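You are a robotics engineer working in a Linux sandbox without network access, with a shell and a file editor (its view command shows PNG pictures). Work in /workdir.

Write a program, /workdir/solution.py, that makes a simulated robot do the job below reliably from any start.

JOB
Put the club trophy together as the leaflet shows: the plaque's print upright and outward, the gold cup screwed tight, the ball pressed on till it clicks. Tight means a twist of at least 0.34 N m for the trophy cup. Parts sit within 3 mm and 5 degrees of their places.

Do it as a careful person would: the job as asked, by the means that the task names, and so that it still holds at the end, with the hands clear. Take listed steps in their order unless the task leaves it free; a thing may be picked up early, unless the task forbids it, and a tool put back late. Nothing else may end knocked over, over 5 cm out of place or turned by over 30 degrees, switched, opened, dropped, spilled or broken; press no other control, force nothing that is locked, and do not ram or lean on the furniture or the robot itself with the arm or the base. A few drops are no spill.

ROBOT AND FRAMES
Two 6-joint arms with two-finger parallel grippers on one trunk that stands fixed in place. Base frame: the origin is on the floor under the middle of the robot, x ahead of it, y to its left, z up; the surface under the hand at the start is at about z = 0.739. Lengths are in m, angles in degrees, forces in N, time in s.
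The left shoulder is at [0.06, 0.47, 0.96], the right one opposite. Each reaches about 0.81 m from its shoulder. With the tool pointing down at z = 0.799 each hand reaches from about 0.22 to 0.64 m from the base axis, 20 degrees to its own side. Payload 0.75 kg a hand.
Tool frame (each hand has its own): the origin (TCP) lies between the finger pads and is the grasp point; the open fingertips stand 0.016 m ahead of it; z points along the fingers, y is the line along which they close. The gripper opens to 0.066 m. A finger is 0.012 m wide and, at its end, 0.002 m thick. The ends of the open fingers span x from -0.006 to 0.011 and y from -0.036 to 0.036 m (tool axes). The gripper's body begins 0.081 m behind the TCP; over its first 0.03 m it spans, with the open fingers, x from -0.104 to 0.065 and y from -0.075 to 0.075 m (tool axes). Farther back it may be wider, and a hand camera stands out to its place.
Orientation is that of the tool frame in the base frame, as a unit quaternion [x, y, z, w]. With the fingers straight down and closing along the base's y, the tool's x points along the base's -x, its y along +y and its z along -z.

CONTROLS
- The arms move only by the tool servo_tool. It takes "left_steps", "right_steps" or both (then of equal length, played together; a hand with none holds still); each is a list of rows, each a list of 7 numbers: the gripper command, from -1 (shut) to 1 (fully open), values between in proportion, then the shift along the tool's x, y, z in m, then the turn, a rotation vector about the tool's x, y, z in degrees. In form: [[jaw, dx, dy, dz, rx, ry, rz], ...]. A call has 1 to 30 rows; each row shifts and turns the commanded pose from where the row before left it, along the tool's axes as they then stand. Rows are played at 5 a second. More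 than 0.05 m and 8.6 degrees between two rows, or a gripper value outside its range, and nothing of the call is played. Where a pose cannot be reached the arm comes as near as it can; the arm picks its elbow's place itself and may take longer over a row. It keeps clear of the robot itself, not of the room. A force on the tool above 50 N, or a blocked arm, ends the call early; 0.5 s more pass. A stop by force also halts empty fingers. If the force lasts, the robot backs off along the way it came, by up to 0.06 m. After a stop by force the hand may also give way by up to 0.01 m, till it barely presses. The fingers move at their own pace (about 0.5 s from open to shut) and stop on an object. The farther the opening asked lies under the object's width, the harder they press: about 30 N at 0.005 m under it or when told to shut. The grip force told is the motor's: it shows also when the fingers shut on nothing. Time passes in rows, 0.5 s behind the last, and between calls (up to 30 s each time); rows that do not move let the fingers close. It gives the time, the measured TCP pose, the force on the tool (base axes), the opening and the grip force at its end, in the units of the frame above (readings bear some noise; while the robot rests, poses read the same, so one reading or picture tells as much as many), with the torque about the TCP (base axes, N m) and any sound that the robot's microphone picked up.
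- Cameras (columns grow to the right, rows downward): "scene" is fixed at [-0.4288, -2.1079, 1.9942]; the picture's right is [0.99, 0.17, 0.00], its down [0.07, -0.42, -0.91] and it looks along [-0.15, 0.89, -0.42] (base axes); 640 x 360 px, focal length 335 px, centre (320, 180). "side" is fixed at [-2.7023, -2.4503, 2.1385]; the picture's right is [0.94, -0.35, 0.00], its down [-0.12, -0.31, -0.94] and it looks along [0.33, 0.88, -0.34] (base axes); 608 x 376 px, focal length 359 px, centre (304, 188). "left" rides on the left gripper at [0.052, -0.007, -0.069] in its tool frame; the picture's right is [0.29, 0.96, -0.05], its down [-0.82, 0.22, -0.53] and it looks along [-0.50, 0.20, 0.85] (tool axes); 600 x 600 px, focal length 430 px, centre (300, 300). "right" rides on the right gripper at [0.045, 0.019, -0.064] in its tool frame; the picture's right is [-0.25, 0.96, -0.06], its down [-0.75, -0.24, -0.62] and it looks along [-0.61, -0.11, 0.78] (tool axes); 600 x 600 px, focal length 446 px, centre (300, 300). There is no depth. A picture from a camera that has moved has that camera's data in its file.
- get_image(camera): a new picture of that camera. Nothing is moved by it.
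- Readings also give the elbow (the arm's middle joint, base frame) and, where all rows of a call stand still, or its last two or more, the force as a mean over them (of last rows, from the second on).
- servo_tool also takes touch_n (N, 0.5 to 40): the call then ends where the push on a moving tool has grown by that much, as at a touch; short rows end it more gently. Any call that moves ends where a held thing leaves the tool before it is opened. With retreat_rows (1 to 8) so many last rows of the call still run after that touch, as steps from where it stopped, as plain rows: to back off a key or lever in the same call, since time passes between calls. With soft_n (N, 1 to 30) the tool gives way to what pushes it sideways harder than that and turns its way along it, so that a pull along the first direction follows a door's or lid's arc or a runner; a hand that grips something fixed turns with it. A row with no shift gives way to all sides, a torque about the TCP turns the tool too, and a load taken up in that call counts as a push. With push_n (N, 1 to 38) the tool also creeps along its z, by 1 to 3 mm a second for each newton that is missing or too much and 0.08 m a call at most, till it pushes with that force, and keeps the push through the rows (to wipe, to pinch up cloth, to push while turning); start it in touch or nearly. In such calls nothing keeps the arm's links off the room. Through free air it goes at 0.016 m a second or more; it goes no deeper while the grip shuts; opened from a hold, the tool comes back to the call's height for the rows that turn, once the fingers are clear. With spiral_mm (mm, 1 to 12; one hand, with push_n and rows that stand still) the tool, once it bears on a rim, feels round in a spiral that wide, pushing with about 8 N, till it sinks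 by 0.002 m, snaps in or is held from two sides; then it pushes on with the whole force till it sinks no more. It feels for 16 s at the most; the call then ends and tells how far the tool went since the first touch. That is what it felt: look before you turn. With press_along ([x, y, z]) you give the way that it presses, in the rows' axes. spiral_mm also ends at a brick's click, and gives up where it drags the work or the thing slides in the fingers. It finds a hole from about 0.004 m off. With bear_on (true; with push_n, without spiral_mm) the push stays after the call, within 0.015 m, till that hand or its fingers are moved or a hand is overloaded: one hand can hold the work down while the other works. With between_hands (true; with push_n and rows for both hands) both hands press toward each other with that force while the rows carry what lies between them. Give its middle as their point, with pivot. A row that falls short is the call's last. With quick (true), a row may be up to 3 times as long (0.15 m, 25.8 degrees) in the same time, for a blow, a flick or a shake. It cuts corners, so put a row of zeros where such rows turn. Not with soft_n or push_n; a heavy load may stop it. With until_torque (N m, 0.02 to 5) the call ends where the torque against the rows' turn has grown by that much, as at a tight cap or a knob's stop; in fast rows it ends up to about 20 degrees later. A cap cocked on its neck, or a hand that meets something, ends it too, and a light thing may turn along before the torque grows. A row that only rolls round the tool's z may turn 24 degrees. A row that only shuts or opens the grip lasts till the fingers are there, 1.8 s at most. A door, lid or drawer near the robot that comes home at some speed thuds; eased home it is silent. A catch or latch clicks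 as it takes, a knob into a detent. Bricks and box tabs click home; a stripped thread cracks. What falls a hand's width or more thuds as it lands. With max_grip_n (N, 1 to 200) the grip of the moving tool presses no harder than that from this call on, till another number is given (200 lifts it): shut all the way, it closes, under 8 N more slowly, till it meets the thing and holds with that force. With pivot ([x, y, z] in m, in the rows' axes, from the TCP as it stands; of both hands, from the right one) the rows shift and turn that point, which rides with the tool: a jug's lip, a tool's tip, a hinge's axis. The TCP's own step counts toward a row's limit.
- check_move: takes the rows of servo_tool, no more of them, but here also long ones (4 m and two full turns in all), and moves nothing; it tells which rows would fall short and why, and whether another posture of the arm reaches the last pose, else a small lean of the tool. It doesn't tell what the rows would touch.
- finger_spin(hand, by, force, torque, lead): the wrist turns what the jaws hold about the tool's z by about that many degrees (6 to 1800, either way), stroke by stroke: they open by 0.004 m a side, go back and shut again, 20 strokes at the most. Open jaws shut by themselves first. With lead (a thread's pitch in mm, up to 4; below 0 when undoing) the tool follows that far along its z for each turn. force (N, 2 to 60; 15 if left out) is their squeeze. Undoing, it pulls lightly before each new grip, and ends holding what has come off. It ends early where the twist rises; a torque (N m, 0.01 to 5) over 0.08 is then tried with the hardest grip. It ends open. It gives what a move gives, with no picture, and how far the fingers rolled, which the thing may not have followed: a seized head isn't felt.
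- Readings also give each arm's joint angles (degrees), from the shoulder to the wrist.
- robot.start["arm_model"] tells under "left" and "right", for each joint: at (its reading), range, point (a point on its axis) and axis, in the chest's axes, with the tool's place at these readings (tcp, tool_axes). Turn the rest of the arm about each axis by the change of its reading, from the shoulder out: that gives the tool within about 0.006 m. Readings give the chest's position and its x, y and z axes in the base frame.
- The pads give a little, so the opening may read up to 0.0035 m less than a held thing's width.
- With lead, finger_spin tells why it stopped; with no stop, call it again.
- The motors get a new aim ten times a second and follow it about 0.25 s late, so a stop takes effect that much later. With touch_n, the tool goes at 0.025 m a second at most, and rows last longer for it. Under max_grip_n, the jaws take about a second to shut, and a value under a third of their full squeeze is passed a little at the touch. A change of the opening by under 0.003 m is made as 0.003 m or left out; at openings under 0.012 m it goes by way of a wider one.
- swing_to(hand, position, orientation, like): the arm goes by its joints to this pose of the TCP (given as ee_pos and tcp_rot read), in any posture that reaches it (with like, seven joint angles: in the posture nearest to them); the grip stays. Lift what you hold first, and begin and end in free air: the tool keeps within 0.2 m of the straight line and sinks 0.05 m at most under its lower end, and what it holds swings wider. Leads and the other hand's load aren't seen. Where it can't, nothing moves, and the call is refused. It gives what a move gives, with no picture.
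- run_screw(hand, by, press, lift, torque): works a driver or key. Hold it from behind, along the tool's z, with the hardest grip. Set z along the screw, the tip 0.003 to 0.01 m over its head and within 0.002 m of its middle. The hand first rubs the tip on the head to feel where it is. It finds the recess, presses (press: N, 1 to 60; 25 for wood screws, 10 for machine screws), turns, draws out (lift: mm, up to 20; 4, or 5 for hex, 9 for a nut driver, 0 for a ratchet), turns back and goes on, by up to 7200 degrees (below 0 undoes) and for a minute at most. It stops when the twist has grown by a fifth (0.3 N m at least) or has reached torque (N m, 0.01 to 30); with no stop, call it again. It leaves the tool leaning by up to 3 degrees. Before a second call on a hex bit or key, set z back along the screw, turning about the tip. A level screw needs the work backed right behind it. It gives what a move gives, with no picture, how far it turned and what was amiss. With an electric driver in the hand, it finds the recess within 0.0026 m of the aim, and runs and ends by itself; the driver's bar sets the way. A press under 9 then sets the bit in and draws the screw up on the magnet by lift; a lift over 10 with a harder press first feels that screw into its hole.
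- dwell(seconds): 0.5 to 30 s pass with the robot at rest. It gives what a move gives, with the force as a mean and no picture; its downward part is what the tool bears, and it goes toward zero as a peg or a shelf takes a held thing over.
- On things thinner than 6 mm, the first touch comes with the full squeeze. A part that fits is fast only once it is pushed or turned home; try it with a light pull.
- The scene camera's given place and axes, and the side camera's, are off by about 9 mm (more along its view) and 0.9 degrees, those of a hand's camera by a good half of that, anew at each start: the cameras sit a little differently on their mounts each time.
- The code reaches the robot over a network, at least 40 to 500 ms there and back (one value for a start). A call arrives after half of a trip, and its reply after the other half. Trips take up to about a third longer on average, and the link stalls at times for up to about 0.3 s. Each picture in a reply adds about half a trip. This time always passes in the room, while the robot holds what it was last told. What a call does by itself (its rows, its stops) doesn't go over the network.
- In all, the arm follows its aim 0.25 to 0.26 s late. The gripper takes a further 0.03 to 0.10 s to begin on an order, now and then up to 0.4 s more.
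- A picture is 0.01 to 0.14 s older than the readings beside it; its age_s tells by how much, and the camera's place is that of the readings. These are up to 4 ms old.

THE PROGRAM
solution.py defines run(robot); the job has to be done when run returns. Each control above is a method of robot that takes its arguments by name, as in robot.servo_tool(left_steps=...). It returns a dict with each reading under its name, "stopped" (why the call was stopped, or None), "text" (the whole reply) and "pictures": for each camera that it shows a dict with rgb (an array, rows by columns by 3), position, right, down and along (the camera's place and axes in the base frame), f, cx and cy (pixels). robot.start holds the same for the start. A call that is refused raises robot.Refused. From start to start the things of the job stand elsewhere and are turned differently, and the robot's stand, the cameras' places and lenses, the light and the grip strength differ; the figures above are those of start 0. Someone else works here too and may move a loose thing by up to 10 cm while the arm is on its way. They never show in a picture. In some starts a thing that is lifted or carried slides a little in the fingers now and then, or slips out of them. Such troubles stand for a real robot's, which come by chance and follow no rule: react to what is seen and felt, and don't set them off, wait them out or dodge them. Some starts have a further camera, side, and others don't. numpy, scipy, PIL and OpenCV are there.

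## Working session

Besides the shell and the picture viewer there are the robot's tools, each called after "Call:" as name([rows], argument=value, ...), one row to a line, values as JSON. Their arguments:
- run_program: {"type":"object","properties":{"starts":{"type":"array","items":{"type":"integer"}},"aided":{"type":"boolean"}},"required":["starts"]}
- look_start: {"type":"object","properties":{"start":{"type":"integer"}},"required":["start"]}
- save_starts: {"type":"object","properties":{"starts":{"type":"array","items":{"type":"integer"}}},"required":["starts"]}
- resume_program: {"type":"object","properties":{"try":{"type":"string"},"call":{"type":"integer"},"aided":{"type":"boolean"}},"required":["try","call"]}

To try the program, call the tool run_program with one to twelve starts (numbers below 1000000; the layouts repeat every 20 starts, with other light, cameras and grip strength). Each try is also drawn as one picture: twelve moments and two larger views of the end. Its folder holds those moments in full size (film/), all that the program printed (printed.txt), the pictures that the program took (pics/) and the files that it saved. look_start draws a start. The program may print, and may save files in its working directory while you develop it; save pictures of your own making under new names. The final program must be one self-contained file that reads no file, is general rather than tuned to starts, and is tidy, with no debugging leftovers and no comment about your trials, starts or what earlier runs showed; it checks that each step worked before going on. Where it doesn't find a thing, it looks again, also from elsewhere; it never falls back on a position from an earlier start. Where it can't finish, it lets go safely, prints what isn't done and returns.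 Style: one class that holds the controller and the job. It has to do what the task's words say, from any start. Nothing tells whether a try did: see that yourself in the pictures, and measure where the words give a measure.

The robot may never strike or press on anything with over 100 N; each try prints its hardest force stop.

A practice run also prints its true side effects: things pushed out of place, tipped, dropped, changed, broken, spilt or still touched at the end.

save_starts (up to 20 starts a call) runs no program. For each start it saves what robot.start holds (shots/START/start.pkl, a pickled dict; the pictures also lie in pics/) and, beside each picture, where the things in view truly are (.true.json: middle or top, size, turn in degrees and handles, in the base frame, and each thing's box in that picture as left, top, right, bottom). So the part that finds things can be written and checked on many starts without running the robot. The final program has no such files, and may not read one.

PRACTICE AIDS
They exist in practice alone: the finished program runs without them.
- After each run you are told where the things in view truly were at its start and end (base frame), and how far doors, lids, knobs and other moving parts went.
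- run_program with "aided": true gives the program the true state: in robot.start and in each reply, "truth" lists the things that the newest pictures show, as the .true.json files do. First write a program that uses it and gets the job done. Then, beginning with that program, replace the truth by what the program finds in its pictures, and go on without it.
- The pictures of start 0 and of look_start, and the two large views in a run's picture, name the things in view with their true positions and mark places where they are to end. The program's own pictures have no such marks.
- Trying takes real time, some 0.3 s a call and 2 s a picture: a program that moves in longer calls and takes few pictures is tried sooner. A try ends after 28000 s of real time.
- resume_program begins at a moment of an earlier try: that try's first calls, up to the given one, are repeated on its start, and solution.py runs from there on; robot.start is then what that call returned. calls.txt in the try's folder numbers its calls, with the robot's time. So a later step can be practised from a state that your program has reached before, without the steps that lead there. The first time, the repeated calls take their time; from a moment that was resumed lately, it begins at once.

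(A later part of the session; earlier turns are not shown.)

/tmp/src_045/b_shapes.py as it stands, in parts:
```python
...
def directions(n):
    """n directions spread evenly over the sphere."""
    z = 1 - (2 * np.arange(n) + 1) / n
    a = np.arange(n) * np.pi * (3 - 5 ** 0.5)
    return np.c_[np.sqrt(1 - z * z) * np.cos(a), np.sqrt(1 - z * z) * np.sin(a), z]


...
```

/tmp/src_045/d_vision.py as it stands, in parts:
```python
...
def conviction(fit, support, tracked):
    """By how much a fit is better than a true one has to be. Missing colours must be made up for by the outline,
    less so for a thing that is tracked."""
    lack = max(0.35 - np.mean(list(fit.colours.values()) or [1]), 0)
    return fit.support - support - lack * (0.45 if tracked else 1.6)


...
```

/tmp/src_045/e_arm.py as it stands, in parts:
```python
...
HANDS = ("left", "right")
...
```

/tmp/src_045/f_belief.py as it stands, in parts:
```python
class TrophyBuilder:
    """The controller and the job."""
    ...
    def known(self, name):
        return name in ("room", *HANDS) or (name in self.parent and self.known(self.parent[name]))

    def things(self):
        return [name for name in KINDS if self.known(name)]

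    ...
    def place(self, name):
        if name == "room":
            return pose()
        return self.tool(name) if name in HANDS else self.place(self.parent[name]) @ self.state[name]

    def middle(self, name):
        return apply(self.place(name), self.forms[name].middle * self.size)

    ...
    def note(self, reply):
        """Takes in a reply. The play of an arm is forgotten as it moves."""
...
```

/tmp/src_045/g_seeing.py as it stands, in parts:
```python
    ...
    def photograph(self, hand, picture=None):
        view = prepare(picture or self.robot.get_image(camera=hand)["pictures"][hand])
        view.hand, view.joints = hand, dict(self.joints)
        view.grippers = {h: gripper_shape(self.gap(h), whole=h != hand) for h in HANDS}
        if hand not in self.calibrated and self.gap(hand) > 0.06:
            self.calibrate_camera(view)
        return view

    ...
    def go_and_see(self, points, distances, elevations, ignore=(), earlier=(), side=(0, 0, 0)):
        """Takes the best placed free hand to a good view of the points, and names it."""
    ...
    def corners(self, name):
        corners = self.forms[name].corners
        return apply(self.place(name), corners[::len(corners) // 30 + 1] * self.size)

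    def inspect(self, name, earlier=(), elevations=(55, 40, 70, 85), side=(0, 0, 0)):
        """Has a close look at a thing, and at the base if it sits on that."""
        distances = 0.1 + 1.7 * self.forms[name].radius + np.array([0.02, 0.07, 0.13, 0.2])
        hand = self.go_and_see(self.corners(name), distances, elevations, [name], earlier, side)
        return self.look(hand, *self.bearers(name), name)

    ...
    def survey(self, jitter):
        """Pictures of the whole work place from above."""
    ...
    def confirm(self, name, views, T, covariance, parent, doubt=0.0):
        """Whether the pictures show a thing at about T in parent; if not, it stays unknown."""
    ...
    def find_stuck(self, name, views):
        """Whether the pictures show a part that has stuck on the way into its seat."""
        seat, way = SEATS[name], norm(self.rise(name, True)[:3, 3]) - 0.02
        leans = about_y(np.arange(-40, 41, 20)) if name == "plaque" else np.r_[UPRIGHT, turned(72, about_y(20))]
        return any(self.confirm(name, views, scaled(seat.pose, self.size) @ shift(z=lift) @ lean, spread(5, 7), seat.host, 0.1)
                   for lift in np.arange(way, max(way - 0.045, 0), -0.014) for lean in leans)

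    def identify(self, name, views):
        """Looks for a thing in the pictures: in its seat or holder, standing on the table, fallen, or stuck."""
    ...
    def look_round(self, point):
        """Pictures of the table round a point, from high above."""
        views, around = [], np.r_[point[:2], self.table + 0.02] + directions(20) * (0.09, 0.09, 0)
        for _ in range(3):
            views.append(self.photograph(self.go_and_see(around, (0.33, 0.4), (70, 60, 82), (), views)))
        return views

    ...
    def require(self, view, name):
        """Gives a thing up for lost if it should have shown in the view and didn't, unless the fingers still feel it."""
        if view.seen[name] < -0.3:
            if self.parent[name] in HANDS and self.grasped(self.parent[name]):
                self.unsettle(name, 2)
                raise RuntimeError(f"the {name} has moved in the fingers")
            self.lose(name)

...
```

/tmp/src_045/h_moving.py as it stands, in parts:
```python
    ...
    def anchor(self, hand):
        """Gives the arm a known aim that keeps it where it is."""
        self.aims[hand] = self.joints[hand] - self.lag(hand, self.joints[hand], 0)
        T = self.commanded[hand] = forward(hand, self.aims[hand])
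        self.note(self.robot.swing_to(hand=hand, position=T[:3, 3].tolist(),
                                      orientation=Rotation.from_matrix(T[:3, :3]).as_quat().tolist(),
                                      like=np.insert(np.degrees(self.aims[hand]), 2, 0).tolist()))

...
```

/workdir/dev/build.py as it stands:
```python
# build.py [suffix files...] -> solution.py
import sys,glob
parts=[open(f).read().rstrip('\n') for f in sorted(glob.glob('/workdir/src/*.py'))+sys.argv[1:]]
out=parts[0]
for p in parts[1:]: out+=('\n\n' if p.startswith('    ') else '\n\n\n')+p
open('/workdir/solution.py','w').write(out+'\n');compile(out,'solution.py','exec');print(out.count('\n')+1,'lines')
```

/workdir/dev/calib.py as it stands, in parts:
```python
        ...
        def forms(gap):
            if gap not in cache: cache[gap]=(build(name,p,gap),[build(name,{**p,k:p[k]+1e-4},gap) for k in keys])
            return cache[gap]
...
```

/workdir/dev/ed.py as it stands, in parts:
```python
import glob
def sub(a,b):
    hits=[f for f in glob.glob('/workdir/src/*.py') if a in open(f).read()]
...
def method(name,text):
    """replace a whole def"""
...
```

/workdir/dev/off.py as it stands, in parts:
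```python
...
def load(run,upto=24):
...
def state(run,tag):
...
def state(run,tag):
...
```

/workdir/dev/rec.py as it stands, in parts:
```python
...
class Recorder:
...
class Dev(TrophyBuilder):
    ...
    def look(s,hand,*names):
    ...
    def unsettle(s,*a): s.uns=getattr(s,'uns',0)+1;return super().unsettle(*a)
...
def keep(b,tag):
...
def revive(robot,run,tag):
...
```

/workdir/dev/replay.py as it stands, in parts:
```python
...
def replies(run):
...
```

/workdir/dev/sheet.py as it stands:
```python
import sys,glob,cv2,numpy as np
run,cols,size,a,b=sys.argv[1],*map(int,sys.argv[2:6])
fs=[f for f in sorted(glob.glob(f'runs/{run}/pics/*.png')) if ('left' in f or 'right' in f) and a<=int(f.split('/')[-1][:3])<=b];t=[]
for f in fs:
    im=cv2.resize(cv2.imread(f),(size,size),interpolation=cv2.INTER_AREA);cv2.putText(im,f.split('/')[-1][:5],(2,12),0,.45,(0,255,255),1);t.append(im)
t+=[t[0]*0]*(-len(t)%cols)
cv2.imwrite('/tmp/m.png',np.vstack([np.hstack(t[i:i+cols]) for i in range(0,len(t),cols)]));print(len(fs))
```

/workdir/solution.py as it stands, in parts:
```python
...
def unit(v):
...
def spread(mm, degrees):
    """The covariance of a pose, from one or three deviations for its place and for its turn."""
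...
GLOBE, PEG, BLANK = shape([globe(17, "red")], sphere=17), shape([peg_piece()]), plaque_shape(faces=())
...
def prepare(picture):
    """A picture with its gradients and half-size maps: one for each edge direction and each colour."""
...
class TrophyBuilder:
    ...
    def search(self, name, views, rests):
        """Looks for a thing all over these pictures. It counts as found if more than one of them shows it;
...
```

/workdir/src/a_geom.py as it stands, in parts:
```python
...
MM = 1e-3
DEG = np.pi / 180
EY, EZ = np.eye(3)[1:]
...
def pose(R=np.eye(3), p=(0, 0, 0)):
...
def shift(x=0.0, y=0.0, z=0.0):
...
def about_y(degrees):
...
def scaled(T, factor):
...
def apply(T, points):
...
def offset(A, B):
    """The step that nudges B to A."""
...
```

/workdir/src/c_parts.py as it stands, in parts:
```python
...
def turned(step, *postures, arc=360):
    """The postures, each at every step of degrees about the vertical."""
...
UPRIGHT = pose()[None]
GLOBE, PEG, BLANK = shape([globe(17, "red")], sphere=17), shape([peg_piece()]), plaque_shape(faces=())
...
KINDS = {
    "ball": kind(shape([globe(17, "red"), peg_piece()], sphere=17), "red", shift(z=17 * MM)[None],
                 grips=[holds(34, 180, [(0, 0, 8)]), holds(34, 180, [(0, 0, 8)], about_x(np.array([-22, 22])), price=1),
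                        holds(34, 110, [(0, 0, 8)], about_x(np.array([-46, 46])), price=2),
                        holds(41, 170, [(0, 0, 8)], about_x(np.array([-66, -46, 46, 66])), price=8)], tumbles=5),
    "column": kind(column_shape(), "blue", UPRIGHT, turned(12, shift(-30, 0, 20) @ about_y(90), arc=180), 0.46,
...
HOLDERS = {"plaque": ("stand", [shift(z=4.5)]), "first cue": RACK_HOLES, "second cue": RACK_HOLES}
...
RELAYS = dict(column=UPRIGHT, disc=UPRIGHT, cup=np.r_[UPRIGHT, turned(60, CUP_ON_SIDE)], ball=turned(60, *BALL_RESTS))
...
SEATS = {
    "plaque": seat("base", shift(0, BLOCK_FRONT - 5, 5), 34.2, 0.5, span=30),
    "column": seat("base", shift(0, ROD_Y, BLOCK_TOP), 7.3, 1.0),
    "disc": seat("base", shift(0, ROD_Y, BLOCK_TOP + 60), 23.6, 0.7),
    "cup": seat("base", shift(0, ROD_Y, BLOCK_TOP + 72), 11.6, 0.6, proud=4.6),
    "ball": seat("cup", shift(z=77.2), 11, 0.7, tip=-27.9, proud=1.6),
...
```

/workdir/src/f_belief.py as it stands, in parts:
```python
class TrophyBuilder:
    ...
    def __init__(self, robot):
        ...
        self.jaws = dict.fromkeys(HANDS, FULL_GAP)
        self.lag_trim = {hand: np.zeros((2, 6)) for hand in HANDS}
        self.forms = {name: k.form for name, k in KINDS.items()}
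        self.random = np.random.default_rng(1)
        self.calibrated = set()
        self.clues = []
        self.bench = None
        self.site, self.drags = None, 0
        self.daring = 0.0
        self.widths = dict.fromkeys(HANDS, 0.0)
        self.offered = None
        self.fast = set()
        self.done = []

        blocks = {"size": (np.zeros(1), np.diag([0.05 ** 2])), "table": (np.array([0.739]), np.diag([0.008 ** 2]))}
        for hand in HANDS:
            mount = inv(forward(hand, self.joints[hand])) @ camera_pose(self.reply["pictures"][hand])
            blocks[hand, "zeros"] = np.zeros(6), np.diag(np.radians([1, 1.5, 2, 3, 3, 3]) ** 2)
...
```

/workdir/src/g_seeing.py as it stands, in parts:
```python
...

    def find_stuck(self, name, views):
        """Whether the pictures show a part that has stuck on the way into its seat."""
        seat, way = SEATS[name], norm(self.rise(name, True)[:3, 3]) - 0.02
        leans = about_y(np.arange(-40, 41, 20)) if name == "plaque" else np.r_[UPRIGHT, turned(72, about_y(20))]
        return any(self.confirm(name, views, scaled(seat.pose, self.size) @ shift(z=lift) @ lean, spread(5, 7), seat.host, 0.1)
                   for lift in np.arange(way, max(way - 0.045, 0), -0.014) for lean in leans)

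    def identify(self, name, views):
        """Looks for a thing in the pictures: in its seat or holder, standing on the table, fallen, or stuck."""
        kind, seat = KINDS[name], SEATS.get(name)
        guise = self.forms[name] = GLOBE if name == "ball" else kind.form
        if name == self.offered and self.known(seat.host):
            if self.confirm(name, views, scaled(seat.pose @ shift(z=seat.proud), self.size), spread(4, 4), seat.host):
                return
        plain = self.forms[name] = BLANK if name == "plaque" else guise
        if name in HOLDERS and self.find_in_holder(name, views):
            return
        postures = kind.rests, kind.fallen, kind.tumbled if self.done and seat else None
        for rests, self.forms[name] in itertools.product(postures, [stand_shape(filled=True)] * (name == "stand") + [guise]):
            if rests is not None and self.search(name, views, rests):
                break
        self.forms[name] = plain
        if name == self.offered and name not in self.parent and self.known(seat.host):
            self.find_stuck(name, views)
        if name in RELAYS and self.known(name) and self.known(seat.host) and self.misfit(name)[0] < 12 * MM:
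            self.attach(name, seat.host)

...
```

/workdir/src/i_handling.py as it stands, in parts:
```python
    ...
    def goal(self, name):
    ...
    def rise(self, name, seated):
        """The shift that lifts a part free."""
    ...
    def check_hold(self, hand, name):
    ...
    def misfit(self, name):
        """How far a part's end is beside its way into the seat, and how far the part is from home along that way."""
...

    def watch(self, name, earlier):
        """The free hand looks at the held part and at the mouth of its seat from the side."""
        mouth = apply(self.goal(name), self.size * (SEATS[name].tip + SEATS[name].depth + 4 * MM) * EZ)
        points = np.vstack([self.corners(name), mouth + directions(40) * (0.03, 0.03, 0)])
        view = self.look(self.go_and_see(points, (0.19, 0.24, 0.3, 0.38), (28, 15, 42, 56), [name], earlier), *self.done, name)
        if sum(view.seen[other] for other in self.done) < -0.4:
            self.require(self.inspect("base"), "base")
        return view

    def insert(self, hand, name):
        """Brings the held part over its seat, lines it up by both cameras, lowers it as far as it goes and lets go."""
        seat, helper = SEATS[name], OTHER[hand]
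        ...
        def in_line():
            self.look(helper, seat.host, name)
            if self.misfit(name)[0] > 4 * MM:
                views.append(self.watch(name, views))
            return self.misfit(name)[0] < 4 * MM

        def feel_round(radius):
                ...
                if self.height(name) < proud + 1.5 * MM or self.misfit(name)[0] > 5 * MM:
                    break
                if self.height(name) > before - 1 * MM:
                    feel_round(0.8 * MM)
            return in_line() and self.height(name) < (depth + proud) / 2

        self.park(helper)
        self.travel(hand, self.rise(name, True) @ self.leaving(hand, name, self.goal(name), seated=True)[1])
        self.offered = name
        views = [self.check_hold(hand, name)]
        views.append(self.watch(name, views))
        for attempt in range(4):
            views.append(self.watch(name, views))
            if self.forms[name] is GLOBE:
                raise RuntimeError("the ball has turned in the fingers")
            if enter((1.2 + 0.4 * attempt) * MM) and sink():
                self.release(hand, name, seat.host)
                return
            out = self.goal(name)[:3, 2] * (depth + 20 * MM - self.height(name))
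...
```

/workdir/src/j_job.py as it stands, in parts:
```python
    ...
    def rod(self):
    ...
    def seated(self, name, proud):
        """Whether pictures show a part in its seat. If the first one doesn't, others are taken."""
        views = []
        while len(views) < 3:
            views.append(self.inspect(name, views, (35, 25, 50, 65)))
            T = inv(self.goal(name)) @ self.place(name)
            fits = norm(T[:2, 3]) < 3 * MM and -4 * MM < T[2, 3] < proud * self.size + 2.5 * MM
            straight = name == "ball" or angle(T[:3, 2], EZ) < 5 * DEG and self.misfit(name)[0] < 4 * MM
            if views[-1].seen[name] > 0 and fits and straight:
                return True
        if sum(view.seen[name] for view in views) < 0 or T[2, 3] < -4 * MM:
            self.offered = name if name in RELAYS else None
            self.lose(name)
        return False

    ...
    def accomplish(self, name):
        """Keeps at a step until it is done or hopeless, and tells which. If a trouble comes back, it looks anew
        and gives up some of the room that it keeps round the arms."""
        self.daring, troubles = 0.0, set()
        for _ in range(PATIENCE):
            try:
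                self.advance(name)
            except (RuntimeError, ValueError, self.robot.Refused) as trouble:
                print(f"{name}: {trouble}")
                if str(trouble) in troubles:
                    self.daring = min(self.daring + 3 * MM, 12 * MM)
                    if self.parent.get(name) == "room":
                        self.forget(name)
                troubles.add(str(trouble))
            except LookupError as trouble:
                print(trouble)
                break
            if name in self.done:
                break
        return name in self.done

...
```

View /tmp/m.png

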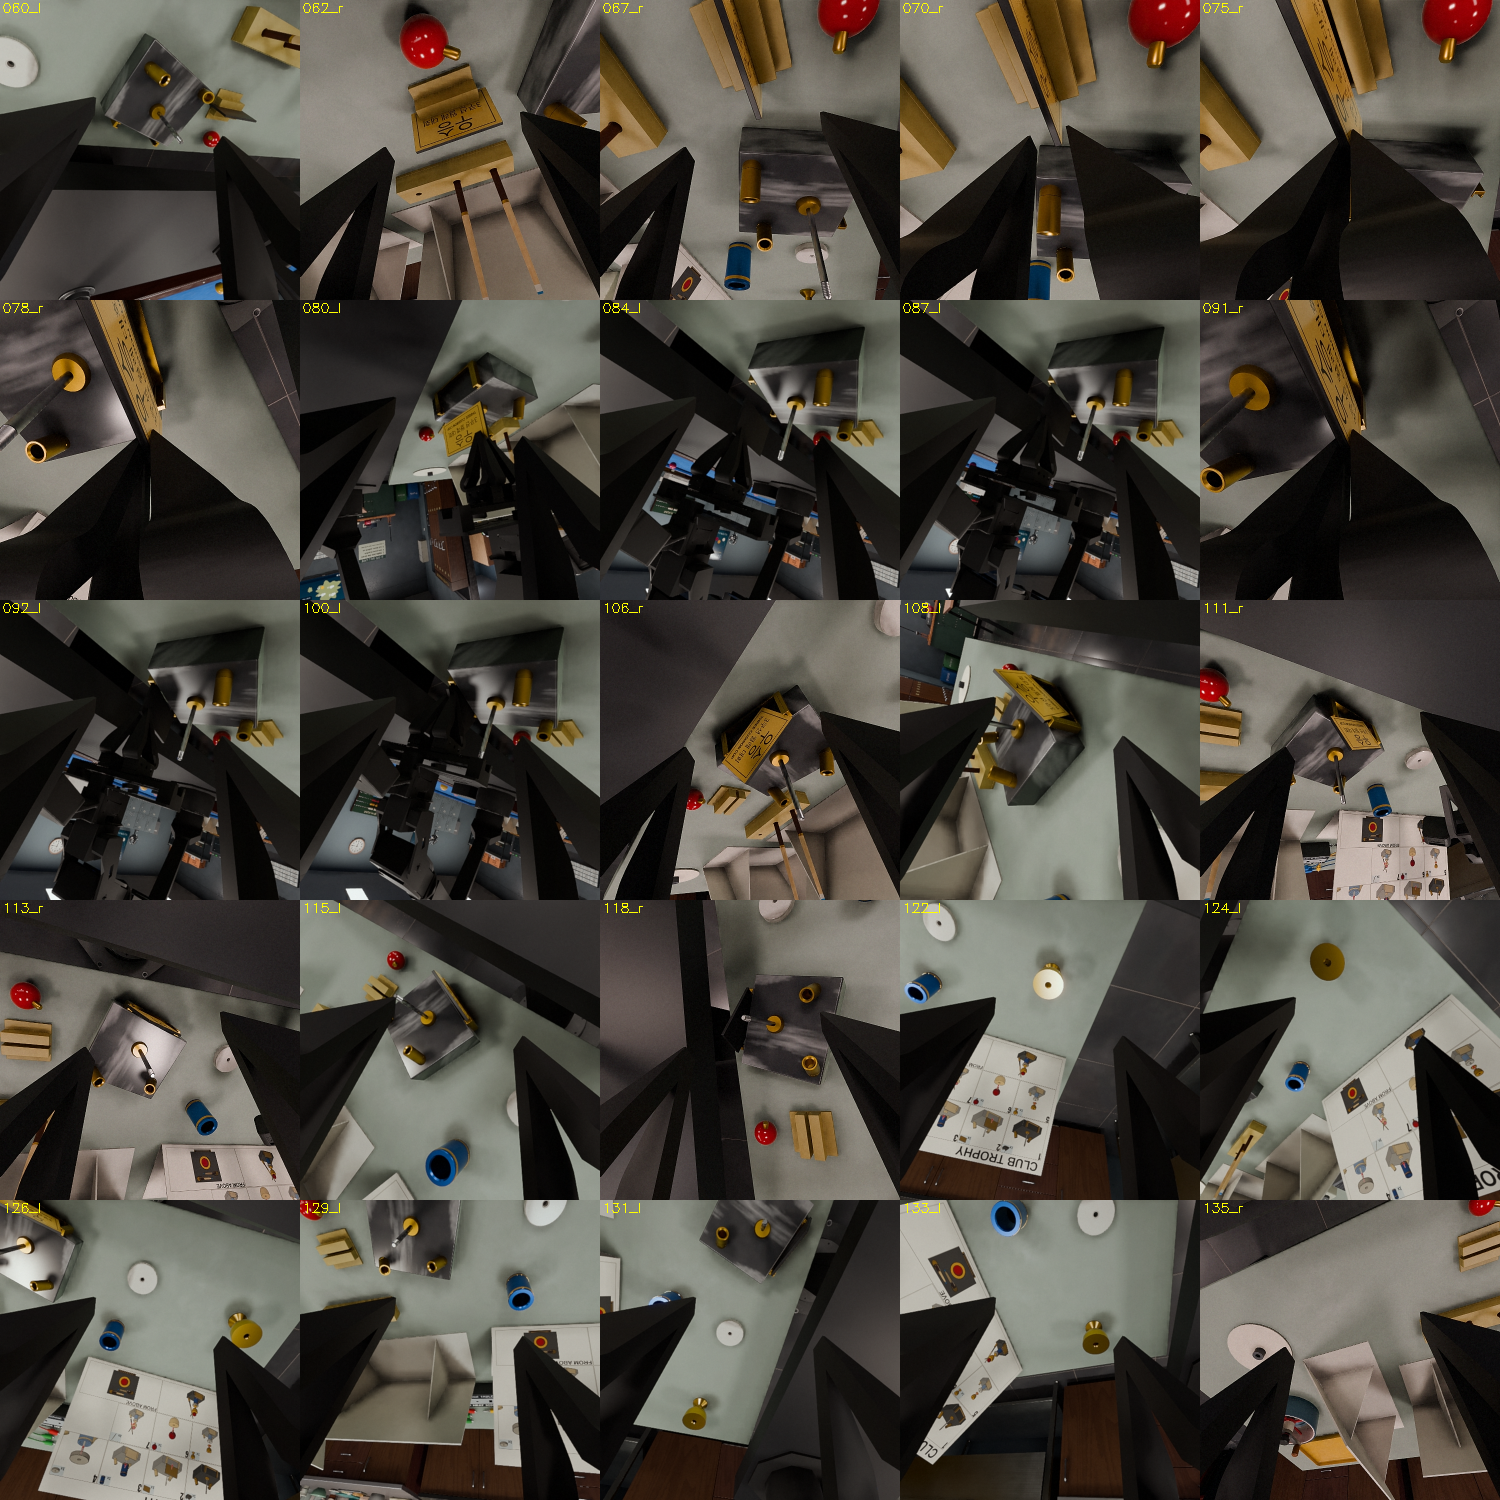

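```bash
cd /workdir && cat dev/rec.py dev/full.py dev/refind.py dev/off.py; python dev/sheet.py 046_start116 9 160 95 290
```

```text
import pickle,time,traceback,os
np.set_printoptions(precision=2,suppress=True,linewidth=220)
cv2.setNumThreads(1)
LOG=open('log.txt','w')
def log(*a): print(*a,file=LOG,flush=True)
class Recorder:
    def __init__(s,robot):
        s.r=robot;s.start=robot.start;s.Refused=robot.Refused;s.n=0;s.f=open('replies.pkl','wb');s.save('start',{},s.start);s.truth={}
    def save(s,name,kw,r):
        r=dict(r);r['pictures']={c:{k:v for k,v in p.items() if k!='rgb'} for c,p in r['pictures'].items()}
        pickle.dump((name,kw,r),s.f);s.f.flush()
    def __getattr__(s,name):
        def call(**kw):
            r=getattr(s.r,name)(**kw);s.n+=1;s.save(name,kw,r)
            extra=[l for l in r['text'].split('\n') if l and not l.startswith(('t:','left_','right_','chest','head','left joints','right joints','stops so far'))]
            if extra and name!='get_image': log('  >>',s.n,name,str(extra)[:230])
            return r
        return call
def fmt(d): return '[%s | %s]'%(' '.join('%.1f'%x for x in d[:3]/MM),' '.join('%.1f'%x for x in d[3:]/DEG))
class Dev(TrophyBuilder):
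    fits=[]
    def rel(s,n):
        T=inv(s.goal(n))@s.place(n);d=offset(T,pose())
        if n!='plaque': d[3:]=np.cross(EZ,T[:3,2])
        d[:2]=apply(T,SEATS[n].tip*s.size*EZ)[:2]
        return fmt(d)
    def look(s,hand,*names):
        s.txt='';v=super().look(hand,*names);n=s.held('left') or s.held('right')
        log(s.robot.n,'look',hand,s.txt,(n+' '+s.rel(n)) if n in SEATS and SEATS[n].host in s.parent else '');return v
    def measure(s,view,name,stale=False,doubt=0):
        global LAST
        LAST=[];s.uns=0;a=s.in_view(view,s.place(name));r=super().measure(view,name,stale,doubt);b=s.in_view(view,s.place(name))
        if r and not stale:
            f=max([f for f in LAST if f],key=merit,default=None);m=s.forms[name].middle
            s.txt=getattr(s,'txt','')+' %s(%.1f s%.2f d%.1f%s)'%(name[:3],r,f.support if f else 0,norm(apply(a,m)-apply(b,m))/MM,'!'*(s.uns-1))
            if f: pickle.dump((s.robot.n,name,r,imaged(view,f.samples,f.pose)[0].astype('f4'),f.supports.astype('f2'),f.support,f.colours),FITS);FITS.flush()
        return r
    def unsettle(s,*a): s.uns=getattr(s,'uns',0)+1;return super().unsettle(*a)
    def settle(s,hand,T,tip,tol):
        n=s.robot.n;e=lambda:fmt(offset(inv(T@tip)@s.tool(hand)@tip,pose()));a=e();super().settle(hand,T,tip,tol)
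        if s.robot.n>n: log(s.robot.n,' settle',s.robot.n-n,a,'->',e())
    def glide(s,hand,T,*a,**k):
        super().glide(hand,T,*a,**k);n=s.held(hand)
        log(s.robot.n,' glide',fmt(offset(s.tool(hand),T)),'F',s.reply[hand+'_contact_force'],'gap %.1f'%(s.gap(hand)/MM),s.rel(n) if n in SEATS and SEATS[n].host in s.parent else '')
FITS=open('fits.pkl','wb');LAST=[];_locate=locate
def locate(*a,**k):
    f=_locate(*a,**k);LAST.append(f);return f
def _wrap(m):
    def f(s,*a,**k):
        x=[v for v in a if isinstance(v,str)]
        if m=='pick': x+=[a[1].hand,'cost %.1f tilt %.0f'%(s.handling(a[1].hand,a[0],s.place(a[0]),a[1].grip[None],a[1].width)[0][0],angle(a[1].grip[:3,2],-EZ)/DEG),(a[1].grip@PADS)[:3,3].round(3)*1e3,'at',s.middle(a[0]).round(3)*1e3,'up %.2f'%s.place(a[0])[2,2]]
        if m=='drag': x+=[s.rod()[:2,3],s.site]
        log(s.robot.n,'==',m,*x,'t %.0f cpu %.0f'%(s.reply['t'],time.process_time()))
        try: r=getattr(TrophyBuilder,m)(s,*a,**k)
        except Exception as e:
            if not hasattr(e,'told'): log(s.robot.n,'XX',m,repr(e),'<',*[f.name for f in traceback.extract_tb(e.__traceback__)[2:] if f.name!='f']);e.told=1
            raise
        if m=='seated': log(s.robot.n,'== seated?',a[0],r,s.rel(a[0]))
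        if m=='identify': log(s.robot.n,'== found?',a[0],s.parent.get(a[0]),*([s.middle(a[0]).round(3)*1e3,s.place(a[0])[:3,2]] if s.known(a[0]) else []))
        return r
    return f
for _m in 'survey identify find_peg pick insert release put_down screw press drag hand_over show_print read_print seated slide_out find_stuck'.split():
    if hasattr(TrophyBuilder,_m): setattr(Dev,_m,_wrap(_m))
def _twist(s,h):
    t=TrophyBuilder.twist(s,h);t>.15 and log(s.robot.n,' twist %.2f q6 %.1f'%(t,s.joints[h][5]/DEG),s.reply[h+'_contact_force'],'z %.1f'%(s.tool(h)[2,3]/MM));return t
Dev.twist=_twist
def _adv(s,n):
    keep(s,str(s.robot.n))
    try: TrophyBuilder.advance(s,n)
    except (KeyError,IndexError) as e: log(traceback.format_exc());raise ValueError(e)
    except Exception as e:
        if not hasattr(e,'told'): log(s.robot.n,'XX',repr(e),'<',*[f.name for f in traceback.extract_tb(e.__traceback__)[2:] if f.name!='f'])
        raise
Dev.advance=_adv
_let=lettering
def lettering(*a):
    r=_let(*a);log('== lettering',r);return r
START=int(os.getcwd().split('start')[-1].split('_')[0])
def seed(robot):
    import sys;sys.path.insert(0,'/workdir/dev');src=open('/workdir/dev/replay.py').read();exec(src[src.index('def true_world'):],globals())
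    b=Dev(Recorder(robot))
    for h in HANDS: b.photograph(h,robot.start['pictures'][h]);b.anchor(h)
    s,tz,W=true_world(START)
    b.assume(lambda:np.array([b.size-s,b.table-tz]),[.01,.002])
    for n in KINDS:
        b.suppose(n,W[n],spread((3,3,1.5),(.3,.3,1)))
        if KINDS[n].rests is not None: b.assume_resting(n,KINDS[n].rests[0])
    if b.place('rack')[0,1]<0: b.state['rack']=b.state['rack']@about_z(180)
    b.forms['ball']=GLOBE
    for h in HANDS: b.park(h)
    return b
def keep(b,tag):
    pickle.dump({k:v for k,v in b.__dict__.items() if k!='robot'},open('state_%s.pkl'%tag,'wb'))
def revive(robot,run,tag):
    b=Dev.__new__(Dev);b.__dict__.update(pickle.load(open('/workdir/runs/%s_start%d/state_%s.pkl'%(run,START,tag),'rb')));b.robot=Recorder(robot);_same(b);return b
def _same(b):
    for n,f in b.forms.items():
        b.forms[n]=next((g for g in (KINDS[n].form,BLANK,GLOBE) if len(g.spots)==len(f.spots) and np.array_equal(g.corners,f.corners)),f)
def run(robot):
    b=Dev(Recorder(robot));b.build();log('== END',b.done);keep(b,'end')
# refind.py [-v] [part] run...: replays the search after each practice drop
import sys;A=sys.argv[1:]
exec(open('/workdir/dev/off.py').read())
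import re
V='-v' in A;ONLY=[a for a in A if not a[0].isdigit() and a!='-v']
def cases(run):
    L=open(f'/workdir/runs/{run}/log.txt').read()
    want={int(m[1]):m[2] for m in re.finditer(r'^(\d+) == DROP (.*?) \[',L,re.M) if not ONLY or m[2].split()[-1] in ONLY}
    b=None
    for i,(n,kw,r) in enumerate(replies(run)):
        if b is None:
            if i>max(want,default=0): return
            if i in want and os.path.exists(f'/workdir/runs/{run}/state_{i}.pkl'): b=state(run,i);name=want[i];views=[];tr=[];at=i;b.__dict__.setdefault('offered',None)
        elif n=='get_image':
            views.append(b.photograph(kw['camera'],r['pictures'][kw['camera']]));views[-1].n=i
            tr+=[t for t in r.get('truth') or [] if name.split()[-1] in t['name']]
            if len(views)==3: yield at,b,name,views,tr;b=None
        else: b.note(r)
_l=locate;LAST=[]
def locate(*a,**k):
    f=_l(*a,**k);LAST.append(f.support if f else 0);return f
def one(run):
  out=[]
  for at,b,name,views,tr in cases(run):
    t=time.time();txt=[]
    err=lambda:min([norm(b.middle(name)-x['centre'])/MM for x in tr],default=-1)
    def measure(v,n,stale=False,doubt=0):
        LAST.clear();r=TrophyBuilder.measure(b,v,n,stale,doubt);txt.append('%.1f/%.2f'%(r,max(LAST,default=0)));txt.append('e%.0f'%err());return r
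    def suppose(*a): txt.append('|');TrophyBuilder.suppose(b,*a)
    b.measure=measure;b.suppose=suppose;b.identify(name,views)
    out.append('%s %d %s %.0fs '%(run,at,name,time.time()-t)+('%s err %.0f up %.2f'%(b.parent[name],err(),b.place(name)[2,2]) if b.known(name) else 'none %s'%[(x['centre'],x['tilt']) for x in tr[-1:]]))
    if V: out[-1]+='\n   '+' | '.join(' '.join(h.split()[::2]+h.split()[-1:]) for h in ' '.join(txt).split('|') if len(h.split())>2)
  return '\n'.join(out)
if __name__=='__main__':
    import multiprocessing as mp
    runs=[d.split('/')[-1] for a in A if a[0].isdigit() for d in sorted(glob.glob(f'/workdir/runs/{a}*'))]
    for r in mp.Pool(2).imap(one,runs): print(r,flush=True)
# offline survey: B,views=load(run)
exec(open('/workdir/dev/replay.py').read())
def load(run,upto=24):
    R=replies(run);_,_,st=next(R)
    b=TrophyBuilder(Record(start=st));views=[]
    for h in HANDS: b.photograph(h,st['pictures'][h])
    for i,(n,kw,r) in enumerate(R):
        if i+1>upto: break
        if n=='get_image': v=b.photograph(kw['camera'],r['pictures'][kw['camera']]);v.n=i+1;views.append(v)
        else: b.note(r)
    return b,views
def state(run,tag):
    b=TrophyBuilder.__new__(TrophyBuilder);b.__dict__.update(pickle.load(open(f'/workdir/runs/{run}/state_{tag}.pkl','rb')));return b
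_state=state
def state(run,tag):
    b=_state(run,tag)
    for n,f in b.forms.items(): b.forms[n]=next((g for g in (KINDS[n].form,BLANK,GLOBE) if len(g.spots)==len(f.spots) and np.array_equal(g.corners,f.corners)),f)
    return b
46
```

View /tmp/m.png

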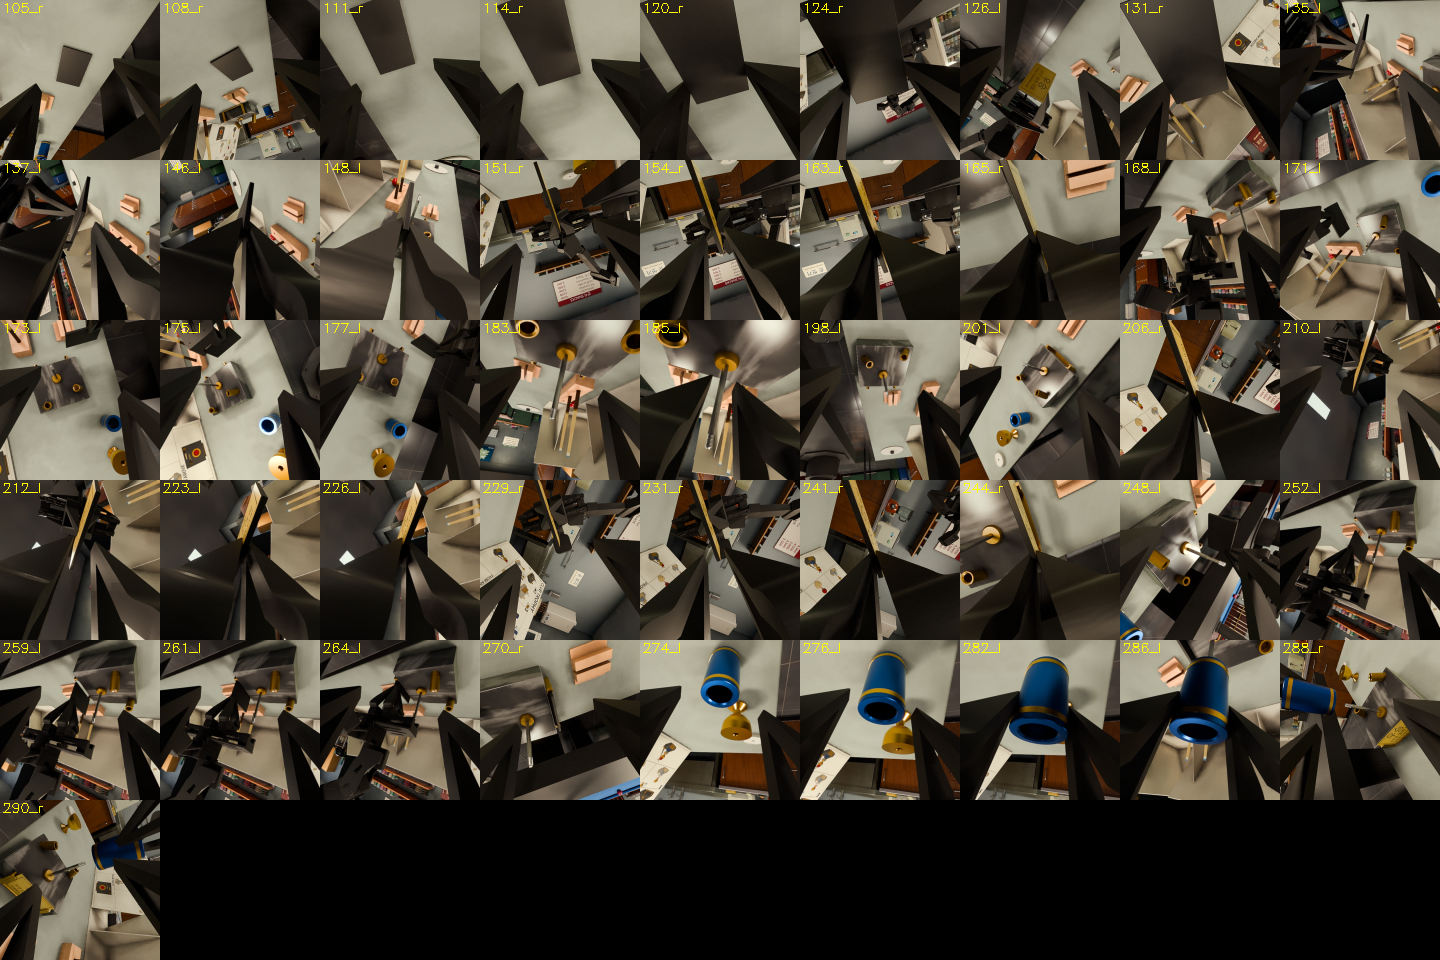

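```bash
cd /workdir && cat > dev/t_stuck.py <<'EOF'
def run(robot):
    b=Dev(Recorder(robot))
    for h in HANDS: b.photograph(h);b.anchor(h)
    views=b.survey(0)
    for n in KINDS:
        if n!='plaque': b.identify(n,views)
    b.bench=inv(b.place('rack'));b.site=b.rod()[:2,3];b.done=['base'];b.offered='plaque';b.drags=1
    v=b.inspect('base');b.inspect('base',[v])
    keep(b,str(b.robot.n));print(b.robot.n,b.things())
    b.look_round(b.goal('plaque')[:3,3]);b.survey(1)
    keep(b,str(b.robot.n));print(b.robot.n)
EOF
sed -i 's/^    b=Dev(Recorder(robot))$/    robot.start["pictures"]={h:robot.get_image(camera=h)["pictures"][h] for h in HANDS};b=Dev(Recorder(robot))/' dev/t_stuck.py
cat >> dev/t_stuck.py <<'EOF'
_ph=Dev.photograph;VIEWS=[]
def _p(s,*a):
    v=_ph(s,*a);v.n=s.robot.n;pickle.dump(v,open('view_%03d.pkl'%v.n,'wb')) if v.n>30 else 0;return v
Dev.photograph=_p
EOF
python dev/build.py dev/rec.py dev/t_stuck.py; df -h /workdir | tail -1
```

```text
2256 lines
/dev/vda        252G   12G   70G  14% /
```

Call:
resume_program(try="046_start118", call=170, aided=true)

```text
start 118: the program ran to its end; ended at 620 s after 67 calls; force stops 0; side effects: none; picture: runs/047_start118/film.png
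truly, at the start (base frame, m): trophy base middle [0.418, -0.035, 0.813], turned -107.0 degrees; model cue middle [0.462, -0.155, 0.842], turned -86.0 degrees; model cue middle [0.465, -0.212, 0.842], turned -86.0 degrees; trophy column middle [0.433, 0.134, 0.78], turned 65.0 degrees; marble disc middle [0.31, 0.163, 0.755], turned -97.0 degrees; plaque middle [0.333, -0.19, 0.78], turned -86.0 degrees; trophy cup middle [0.333, 0.375, 0.78], turned -106.0 degrees; ball finial middle [0.265, -0.19, 0.769], turned -113.0 degrees; wiring chart middle [0.649, -0.165, 0.874], turned 94.0 degrees; trophy leaflet middle [0.626, 0.281, 0.874], turned -91.0 degrees
truly, at the end (base frame, m): trophy base middle [0.315, -0.032, 0.813], turned -106.0 degrees; model cue middle [0.462, -0.155, 0.842], turned -86.0 degrees; model cue middle [0.465, -0.212, 0.842], turned -86.0 degrees; trophy column middle [0.433, 0.134, 0.78], turned 65.0 degrees; marble disc middle [0.31, 0.163, 0.755], turned -97.0 degrees; plaque middle [0.256, -0.017, 0.798], turned -107.0 degrees; trophy cup middle [0.333, 0.375, 0.78], turned -106.0 degrees; ball finial middle [0.265, -0.19, 0.769], turned -113.0 degrees
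33 ['ball', 'column', 'cup', 'disc', 'rack', 'base', 'stand', 'first cue', 'second cue']
65
```

```bash
cd /workdir && cat > dev/stuck.py <<'EOF'
exec(open('/workdir/dev/off.py').read())
run='047_start118'
views=[pickle.load(open(f,'rb')) for f in sorted(glob.glob(f'/workdir/runs/{run}/view_*.pkl'))]
print([v.n for v in views])
for i,(n,kw,r) in enumerate(replies(run)):
    t=[t for t in r.get('truth') or [] if 'plaque' in t['name']]
    if t: tr=t[0]
print(tr)
_l=locate;LAST=[]
def locate(*a,**k):
    f=_l(*a,**k);LAST.append((f.support,conviction(f,0,False)) if f else (0,0));return f
for group in ([v for v in views if 33<v.n][:3],[v for v in views if 33<v.n][3:]):
    b=state(run,33);b.forms['plaque']=BLANK;txt=[];t=time.time()
    def measure(v,n,stale=False,doubt=0):
        LAST.clear();r=TrophyBuilder.measure(b,v,n,stale,doubt)
        if LAST: txt.append('%d:%.1f/%.2f/%.2f'%(v.n,r,*max(LAST))+(' e%.0f'%(norm(b.middle(n)-tr['centre'])/MM) if r>0 else ''))
        return r
    def suppose(*a): txt.append('\n');TrophyBuilder.suppose(b,*a)
    b.measure=measure;b.suppose=suppose
    print(b.find_stuck('plaque',group),time.time()-t,' '.join(txt))
    if b.known('plaque'): print(offset(inv(b.goal('plaque'))@b.place('plaque'),pose())/np.repeat([MM,DEG],3))
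EOF
python dev/build.py >/dev/null; python dev/stuck.py; python dev/sheet.py 047_start118 5 300 0 999 >/dev/null; ls runs/047_start118/pics | grep png | cut -c1-5 | tr '\n' ' '
```

```text
[31, 33, 35, 37, 39, 42, 44, 46, 48, 50, 52, 54, 56, 58, 60, 62, 64]
{'name': 'plaque', 'centre': [0.256, -0.017, 0.798], 'size': [0.083, 0.004, 0.052], 'yaw': -107.0, 'tilt': 30, 'foot_top_z': [0.754, 0.841]}
True 0.2506449222564697 
 35:1.0/0.80/0.80 e6 37:0.9/0.71/0.71 e4 39:0.8/0.83/0.83 e4
[ 15.69  -0.06  20.64  -0.08 -29.92  -0.77]
True 0.5468490123748779 
 46:0.8/0.71/0.71 e14 48:1.0/0.74/0.74 e13 50:0.4/0.69/0.69 e13 58:0.3/0.69/0.69 e11 62:0.9/0.68/0.68 e13
[ 10.82   2.84  31.8   -0.17 -29.32  -0.77]
204_l 205_r 206_l 208_r 211_l 213_l 215_l 217_l 219_l 221_l 224_r 226_r 228_r 230_r 232_r 234_r 238_r 240_l 242_r 244_l 246_r 249_l 251_l 254_l 256_l 258_l 260_l 262_r 264_r 266_r 268_r 271_r 273_r 
```

```bash
cd /workdir && cat > dev/blind.py <<'EOF'
import sys,glob,re,collections
C=collections.defaultdict(collections.Counter);ex=[]
for run in sys.argv[1:]:
    for d in sorted(glob.glob(f'runs/{run}_start*')):
        cur=None
        for l in open(d+'/log.txt'):
            m=re.match(r'(\d+) == (insert \w+|seated) (.*) t \d',l)
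            if m: cur=m[3][:3];mode=m[2].split()[0];own=m[2].split()[-1];seq='';continue
            if cur and re.match(r'\d+ (==|XX)',l):
                if set(seq)-set('+o'): ex.append(f'{d[5:].replace("_start",":")} {mode[:3]} {cur} {seq}')
                cur=None
            m=re.match(r'\d+ look (\w+)',l)
            if m and cur:
                s=re.search(cur+r'\((-?[\d.]+) s',l);k='0' if not s else '-' if s[1][0]=='-' else '+'
                if m[1]==own: k=dict(zip('+-0','oxn'))[k]
                C[mode,cur][k]+=1;seq+=k
for k,v in sorted(C.items()): print(k,dict(v))
print('; '.join(ex))
EOF
python dev/blind.py 024 036 039 043
cat > /tmp/b107.py <<'EOF'
exec(open('/workdir/solution.py').read())
import json,glob
from PIL import Image
for n in (438,441,444,446,451,495,498,500):
    f=glob.glob(f'/workdir/runs/045_start107/pics/{n}_*.json')[0];j=json.load(open(f));j['rgb']=np.array(Image.open(f[:-4]+'png').convert('RGB'))
    v=prepare(j);r=j['rgb'].astype(int);m=((r[...,0]>2.5*r[...,1])&(r[...,0]>50)).astype(np.uint8)
    k,lab,st,c=cv2.connectedComponentsWithStats(m);i=st[1:,4].argmax()+1;d=norm(np.array(j['position'])-(.363,-.055,.927))/1.02
    T=pose(p=unit(np.r_[(c[i]-300)/j['f'],1])*d);fit=locate(v,GLOBE,T,spread(4,3),(),20)
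    print(n,'%.2f'%fit.support,{k:round(float(x),2) for k,x in fit.colours.items()},'conv %.2f'%conviction(fit,.55,True),'dist %.0f vs %.0f'%(norm(fit.pose[:3,3])*1e3,d*1e3))
EOF
python /tmp/b107.py
```

```text
('insert', 'bal') {'o': 57, '+': 241, '-': 6}
('insert', 'col') {'o': 47, '+': 235}
('insert', 'cup') {'o': 47, '+': 215, '-': 20}
('insert', 'dis') {'o': 50, '+': 217, '-': 18}
('insert', 'fir') {'o': 48, '+': 230}
('insert', 'pla') {'o': 96, '+': 306, '-': 13, '0': 4}
('insert', 'sec') {'o': 53, '+': 237, 'x': 2}
('seated', 'bal') {'+': 94}
('seated', 'col') {'+': 47}
('seated', 'cup') {'+': 118}
('seated', 'dis') {'+': 47}
('seated', 'fir') {'+': 46}
('seated', 'pla') {'+': 61}
('seated', 'sec') {'+': 46}
024:12 ins dis o+--++; 024:13 ins pla o+--++; 024:15 ins cup o-----; 024:15 ins bal o+++o+o+-o+o+++o+++-; 024:18 ins pla o+-+++; 024:30 ins dis o++-+-; 024:8 ins dis o+-+++; 024:9 ins pla o++++0; 036:40 ins pla o+0; 036:41 ins pla o+--o-+o++o+o++++; 036:41 ins bal o--+++; 036:42 ins dis o++++-; 036:42 ins sec x+++++; 036:43 ins dis o--+-+; 036:43 ins cup o-+--+; 036:44 ins cup o+-+++; 036:53 ins dis o+---+; 036:53 ins cup o-++++; 036:54 ins dis o-++++; 036:54 ins cup o++-++; 036:55 ins cup o-++--; 036:55 ins bal o++++-; 036:58 ins pla o+--++; 039:45 ins bal o+++-+; 039:49 ins pla o+++-0; 039:50 ins dis o+-+o-+; 039:51 ins dis o+-+++; 039:60 ins pla o+0; 039:61 ins pla o-++o+o++o+o++++; 039:61 ins cup o-+++-; 039:66 ins pla o++++-; 039:66 ins cup o++-++; 039:73 ins cup o-++++; 039:74 ins dis o+-+++; 043:78 ins pla o+-+++; 043:80 ins sec x+++o++; 043:81 ins pla o+-++o++++; 043:81 ins cup o+-+++; 043:83 ins dis o+-+++; 043:83 ins cup o++-++
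438 0.79 {'red': 0.91} conv 0.24 dist 164 vs 152
441 0.65 {'red': 1.0} conv 0.10 dist 162 vs 158
444 0.26 {'red': 1.0} conv -0.29 dist 198 vs 208
446 0.77 {'red': 0.98} conv 0.22 dist 174 vs 186
451 0.25 {'red': 1.0} conv -0.30 dist 195 vs 203
495 0.74 {'red': 0.63} conv 0.19 dist 191 vs 210
498 0.47 {'red': 0.44} conv -0.08 dist 189 vs 190
500 0.78 {'red': 0.52} conv 0.23 dist 144 vs 156
```

```bash
cd /workdir && python - <<'EOF'
exec(open('dev/ed.py').read())
sub('''            self.look(helper, seat.host, name)
            if self.misfit(name)[0] > 4 * MM:
                views.append(self.watch(name, views))
            return self.misfit(name)[0] < 4 * MM
''','''            if self.look(helper, seat.host, name).seen[name] <= 0 or self.misfit(name)[0] > 4 * MM:
                views.extend([self.check_hold(hand, name), self.watch(name, views)])
                if all(view.seen[name] <= 0 for view in views[-2:]):
                    self.unsettle(name, 1.5)
                    return False
            return self.misfit(name)[0] < 4 * MM
''')
method('watch','''
    def watch(self, name, earlier):
        """The free hand looks at the held part and at the mouth of its seat from the side."""
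        mouth = apply(self.goal(name), self.size * (SEATS[name].tip + SEATS[name].depth + 4 * MM) * EZ)
        points = np.vstack([self.corners(name), mouth + directions(40) * (0.03, 0.03, 0)])
        hand = self.go_and_see(points, (0.19, 0.24, 0.3, 0.38), (28, 15, 42, 56), [name], earlier, self.best_side(name))
        view = self.look(hand, *self.done, name)
        if sum(view.seen[other] for other in self.done) < -0.4:
            self.require(self.inspect("base"), "base")
        return view
''')
sub('''    def watch(self, name, earlier):''','''    def best_side(self, name):
        """From where a part shows best at its seat: the plaque's black back is hard to tell from what lies behind it."""
        return -2.5 * self.goal(name)[:3, 1] * (name == "plaque")

    def watch(self, name, earlier):''')
sub('''self.inspect(name, views, (35, 25, 50, 65)))''','''self.inspect(name, views, (35, 25, 50, 65), self.best_side(name)))''')
sub('''            self.offered = name if name in RELAYS else None
''','''            self.offered = name
            self.doubt += 0.05 * (name in HOLDERS)
''')
sub('''        self.daring = 0.0
''','''        self.daring, self.doubt = 0.0, 0.0
''')
sub('''        self.daring, troubles = 0.0, set()''','''        self.daring, self.doubt, troubles = 0.0, 0.0, set()''')
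sub('''            if self.confirm(name, views, scaled(seat.pose @ shift(z=seat.proud), self.size), spread(4, 4), seat.host):
''','''            home = scaled(seat.pose @ shift(z=seat.proud), self.size)
            if self.confirm(name, views, home, spread(4, 4), seat.host, self.doubt):
''')
method('find_stuck','''
    def find_stuck(self, name, views):
        """Whether the pictures show a part that has stuck on the way into its seat."""
        seat, way = SEATS[name], norm(self.rise(name, True)[:3, 3]) - 0.02
        leans = about_y(np.arange(-40, 41, 20)) if name == "plaque" else np.r_[UPRIGHT, turned(72, about_y(20))]
        lifts = scaled(seat.pose, self.size) @ shift(z=np.arange(way, max(way - 0.045, 0), -0.014))
        return any(self.confirm(name, views, lift @ lean, spread(5, 7), seat.host, max(self.doubt, 0.1))
                   for lift in lifts for lean in leans)
''')
EOF
sed -i "s/b.robot=Recorder(robot);_same(b)/b.robot=Recorder(robot);b.__dict__.setdefault('doubt',0);_same(b)/" dev/rec.py
cat > dev/t_pla.py <<'EOF'
def run(robot):
    b=Dev(Recorder(robot))
    for h in HANDS: b.photograph(h,robot.start['pictures'][h]);b.anchor(h)
    all(b.accomplish(n) for n in ('base','plaque'));print(b.done)
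EOF
cat > dev/t_stuck2.py <<'EOF'
def run(robot):
    b=revive(robot,'047','33');b.commanded={};b.note(robot.start)
    for h in HANDS: b.anchor(h)
    b.forms['plaque']=KINDS['plaque'].form;b.suppose('plaque',scaled(SEATS['plaque'].pose,b.size),spread(1.5,2),'base')
    print(b.accomplish('plaque'))
EOF
python dev/build.py dev/rec.py dev/t_stuck2.py
```

```text
2256 lines
```

Call:
resume_program(try="046_start118", call=170, aided=true)

```text
start 118: the program ran to its end; ended at 602 s after 51 calls; force stops 0; side effects: none; picture: runs/048_start118/film.png
truly, at the start (base frame, m): trophy base middle [0.418, -0.035, 0.813], turned -107.0 degrees; model cue middle [0.462, -0.155, 0.842], turned -86.0 degrees; model cue middle [0.465, -0.212, 0.842], turned -86.0 degrees; trophy column middle [0.433, 0.134, 0.78], turned 65.0 degrees; marble disc middle [0.31, 0.163, 0.755], turned -97.0 degrees; plaque middle [0.333, -0.19, 0.78], turned -86.0 degrees; trophy cup middle [0.333, 0.375, 0.78], turned -106.0 degrees; ball finial middle [0.265, -0.19, 0.769], turned -113.0 degrees; wiring chart middle [0.649, -0.165, 0.874], turned 94.0 degrees; trophy leaflet middle [0.626, 0.281, 0.874], turned -91.0 degrees
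truly, at the end (base frame, m): trophy base middle [0.315, -0.032, 0.813], turned -106.0 degrees; model cue middle [0.462, -0.155, 0.842], turned -86.0 degrees; model cue middle [0.465, -0.212, 0.842], turned -86.0 degrees; trophy column middle [0.433, 0.134, 0.78], turned 65.0 degrees; marble disc middle [0.31, 0.163, 0.755], turned -97.0 degrees; plaque middle [0.257, -0.014, 0.78], turned -106.0 degrees; trophy cup middle [0.333, 0.375, 0.78], turned -106.0 degrees; ball finial middle [0.265, -0.19, 0.769], turned -113.0 degrees
plaque: the plaque isn't where it was
True
```

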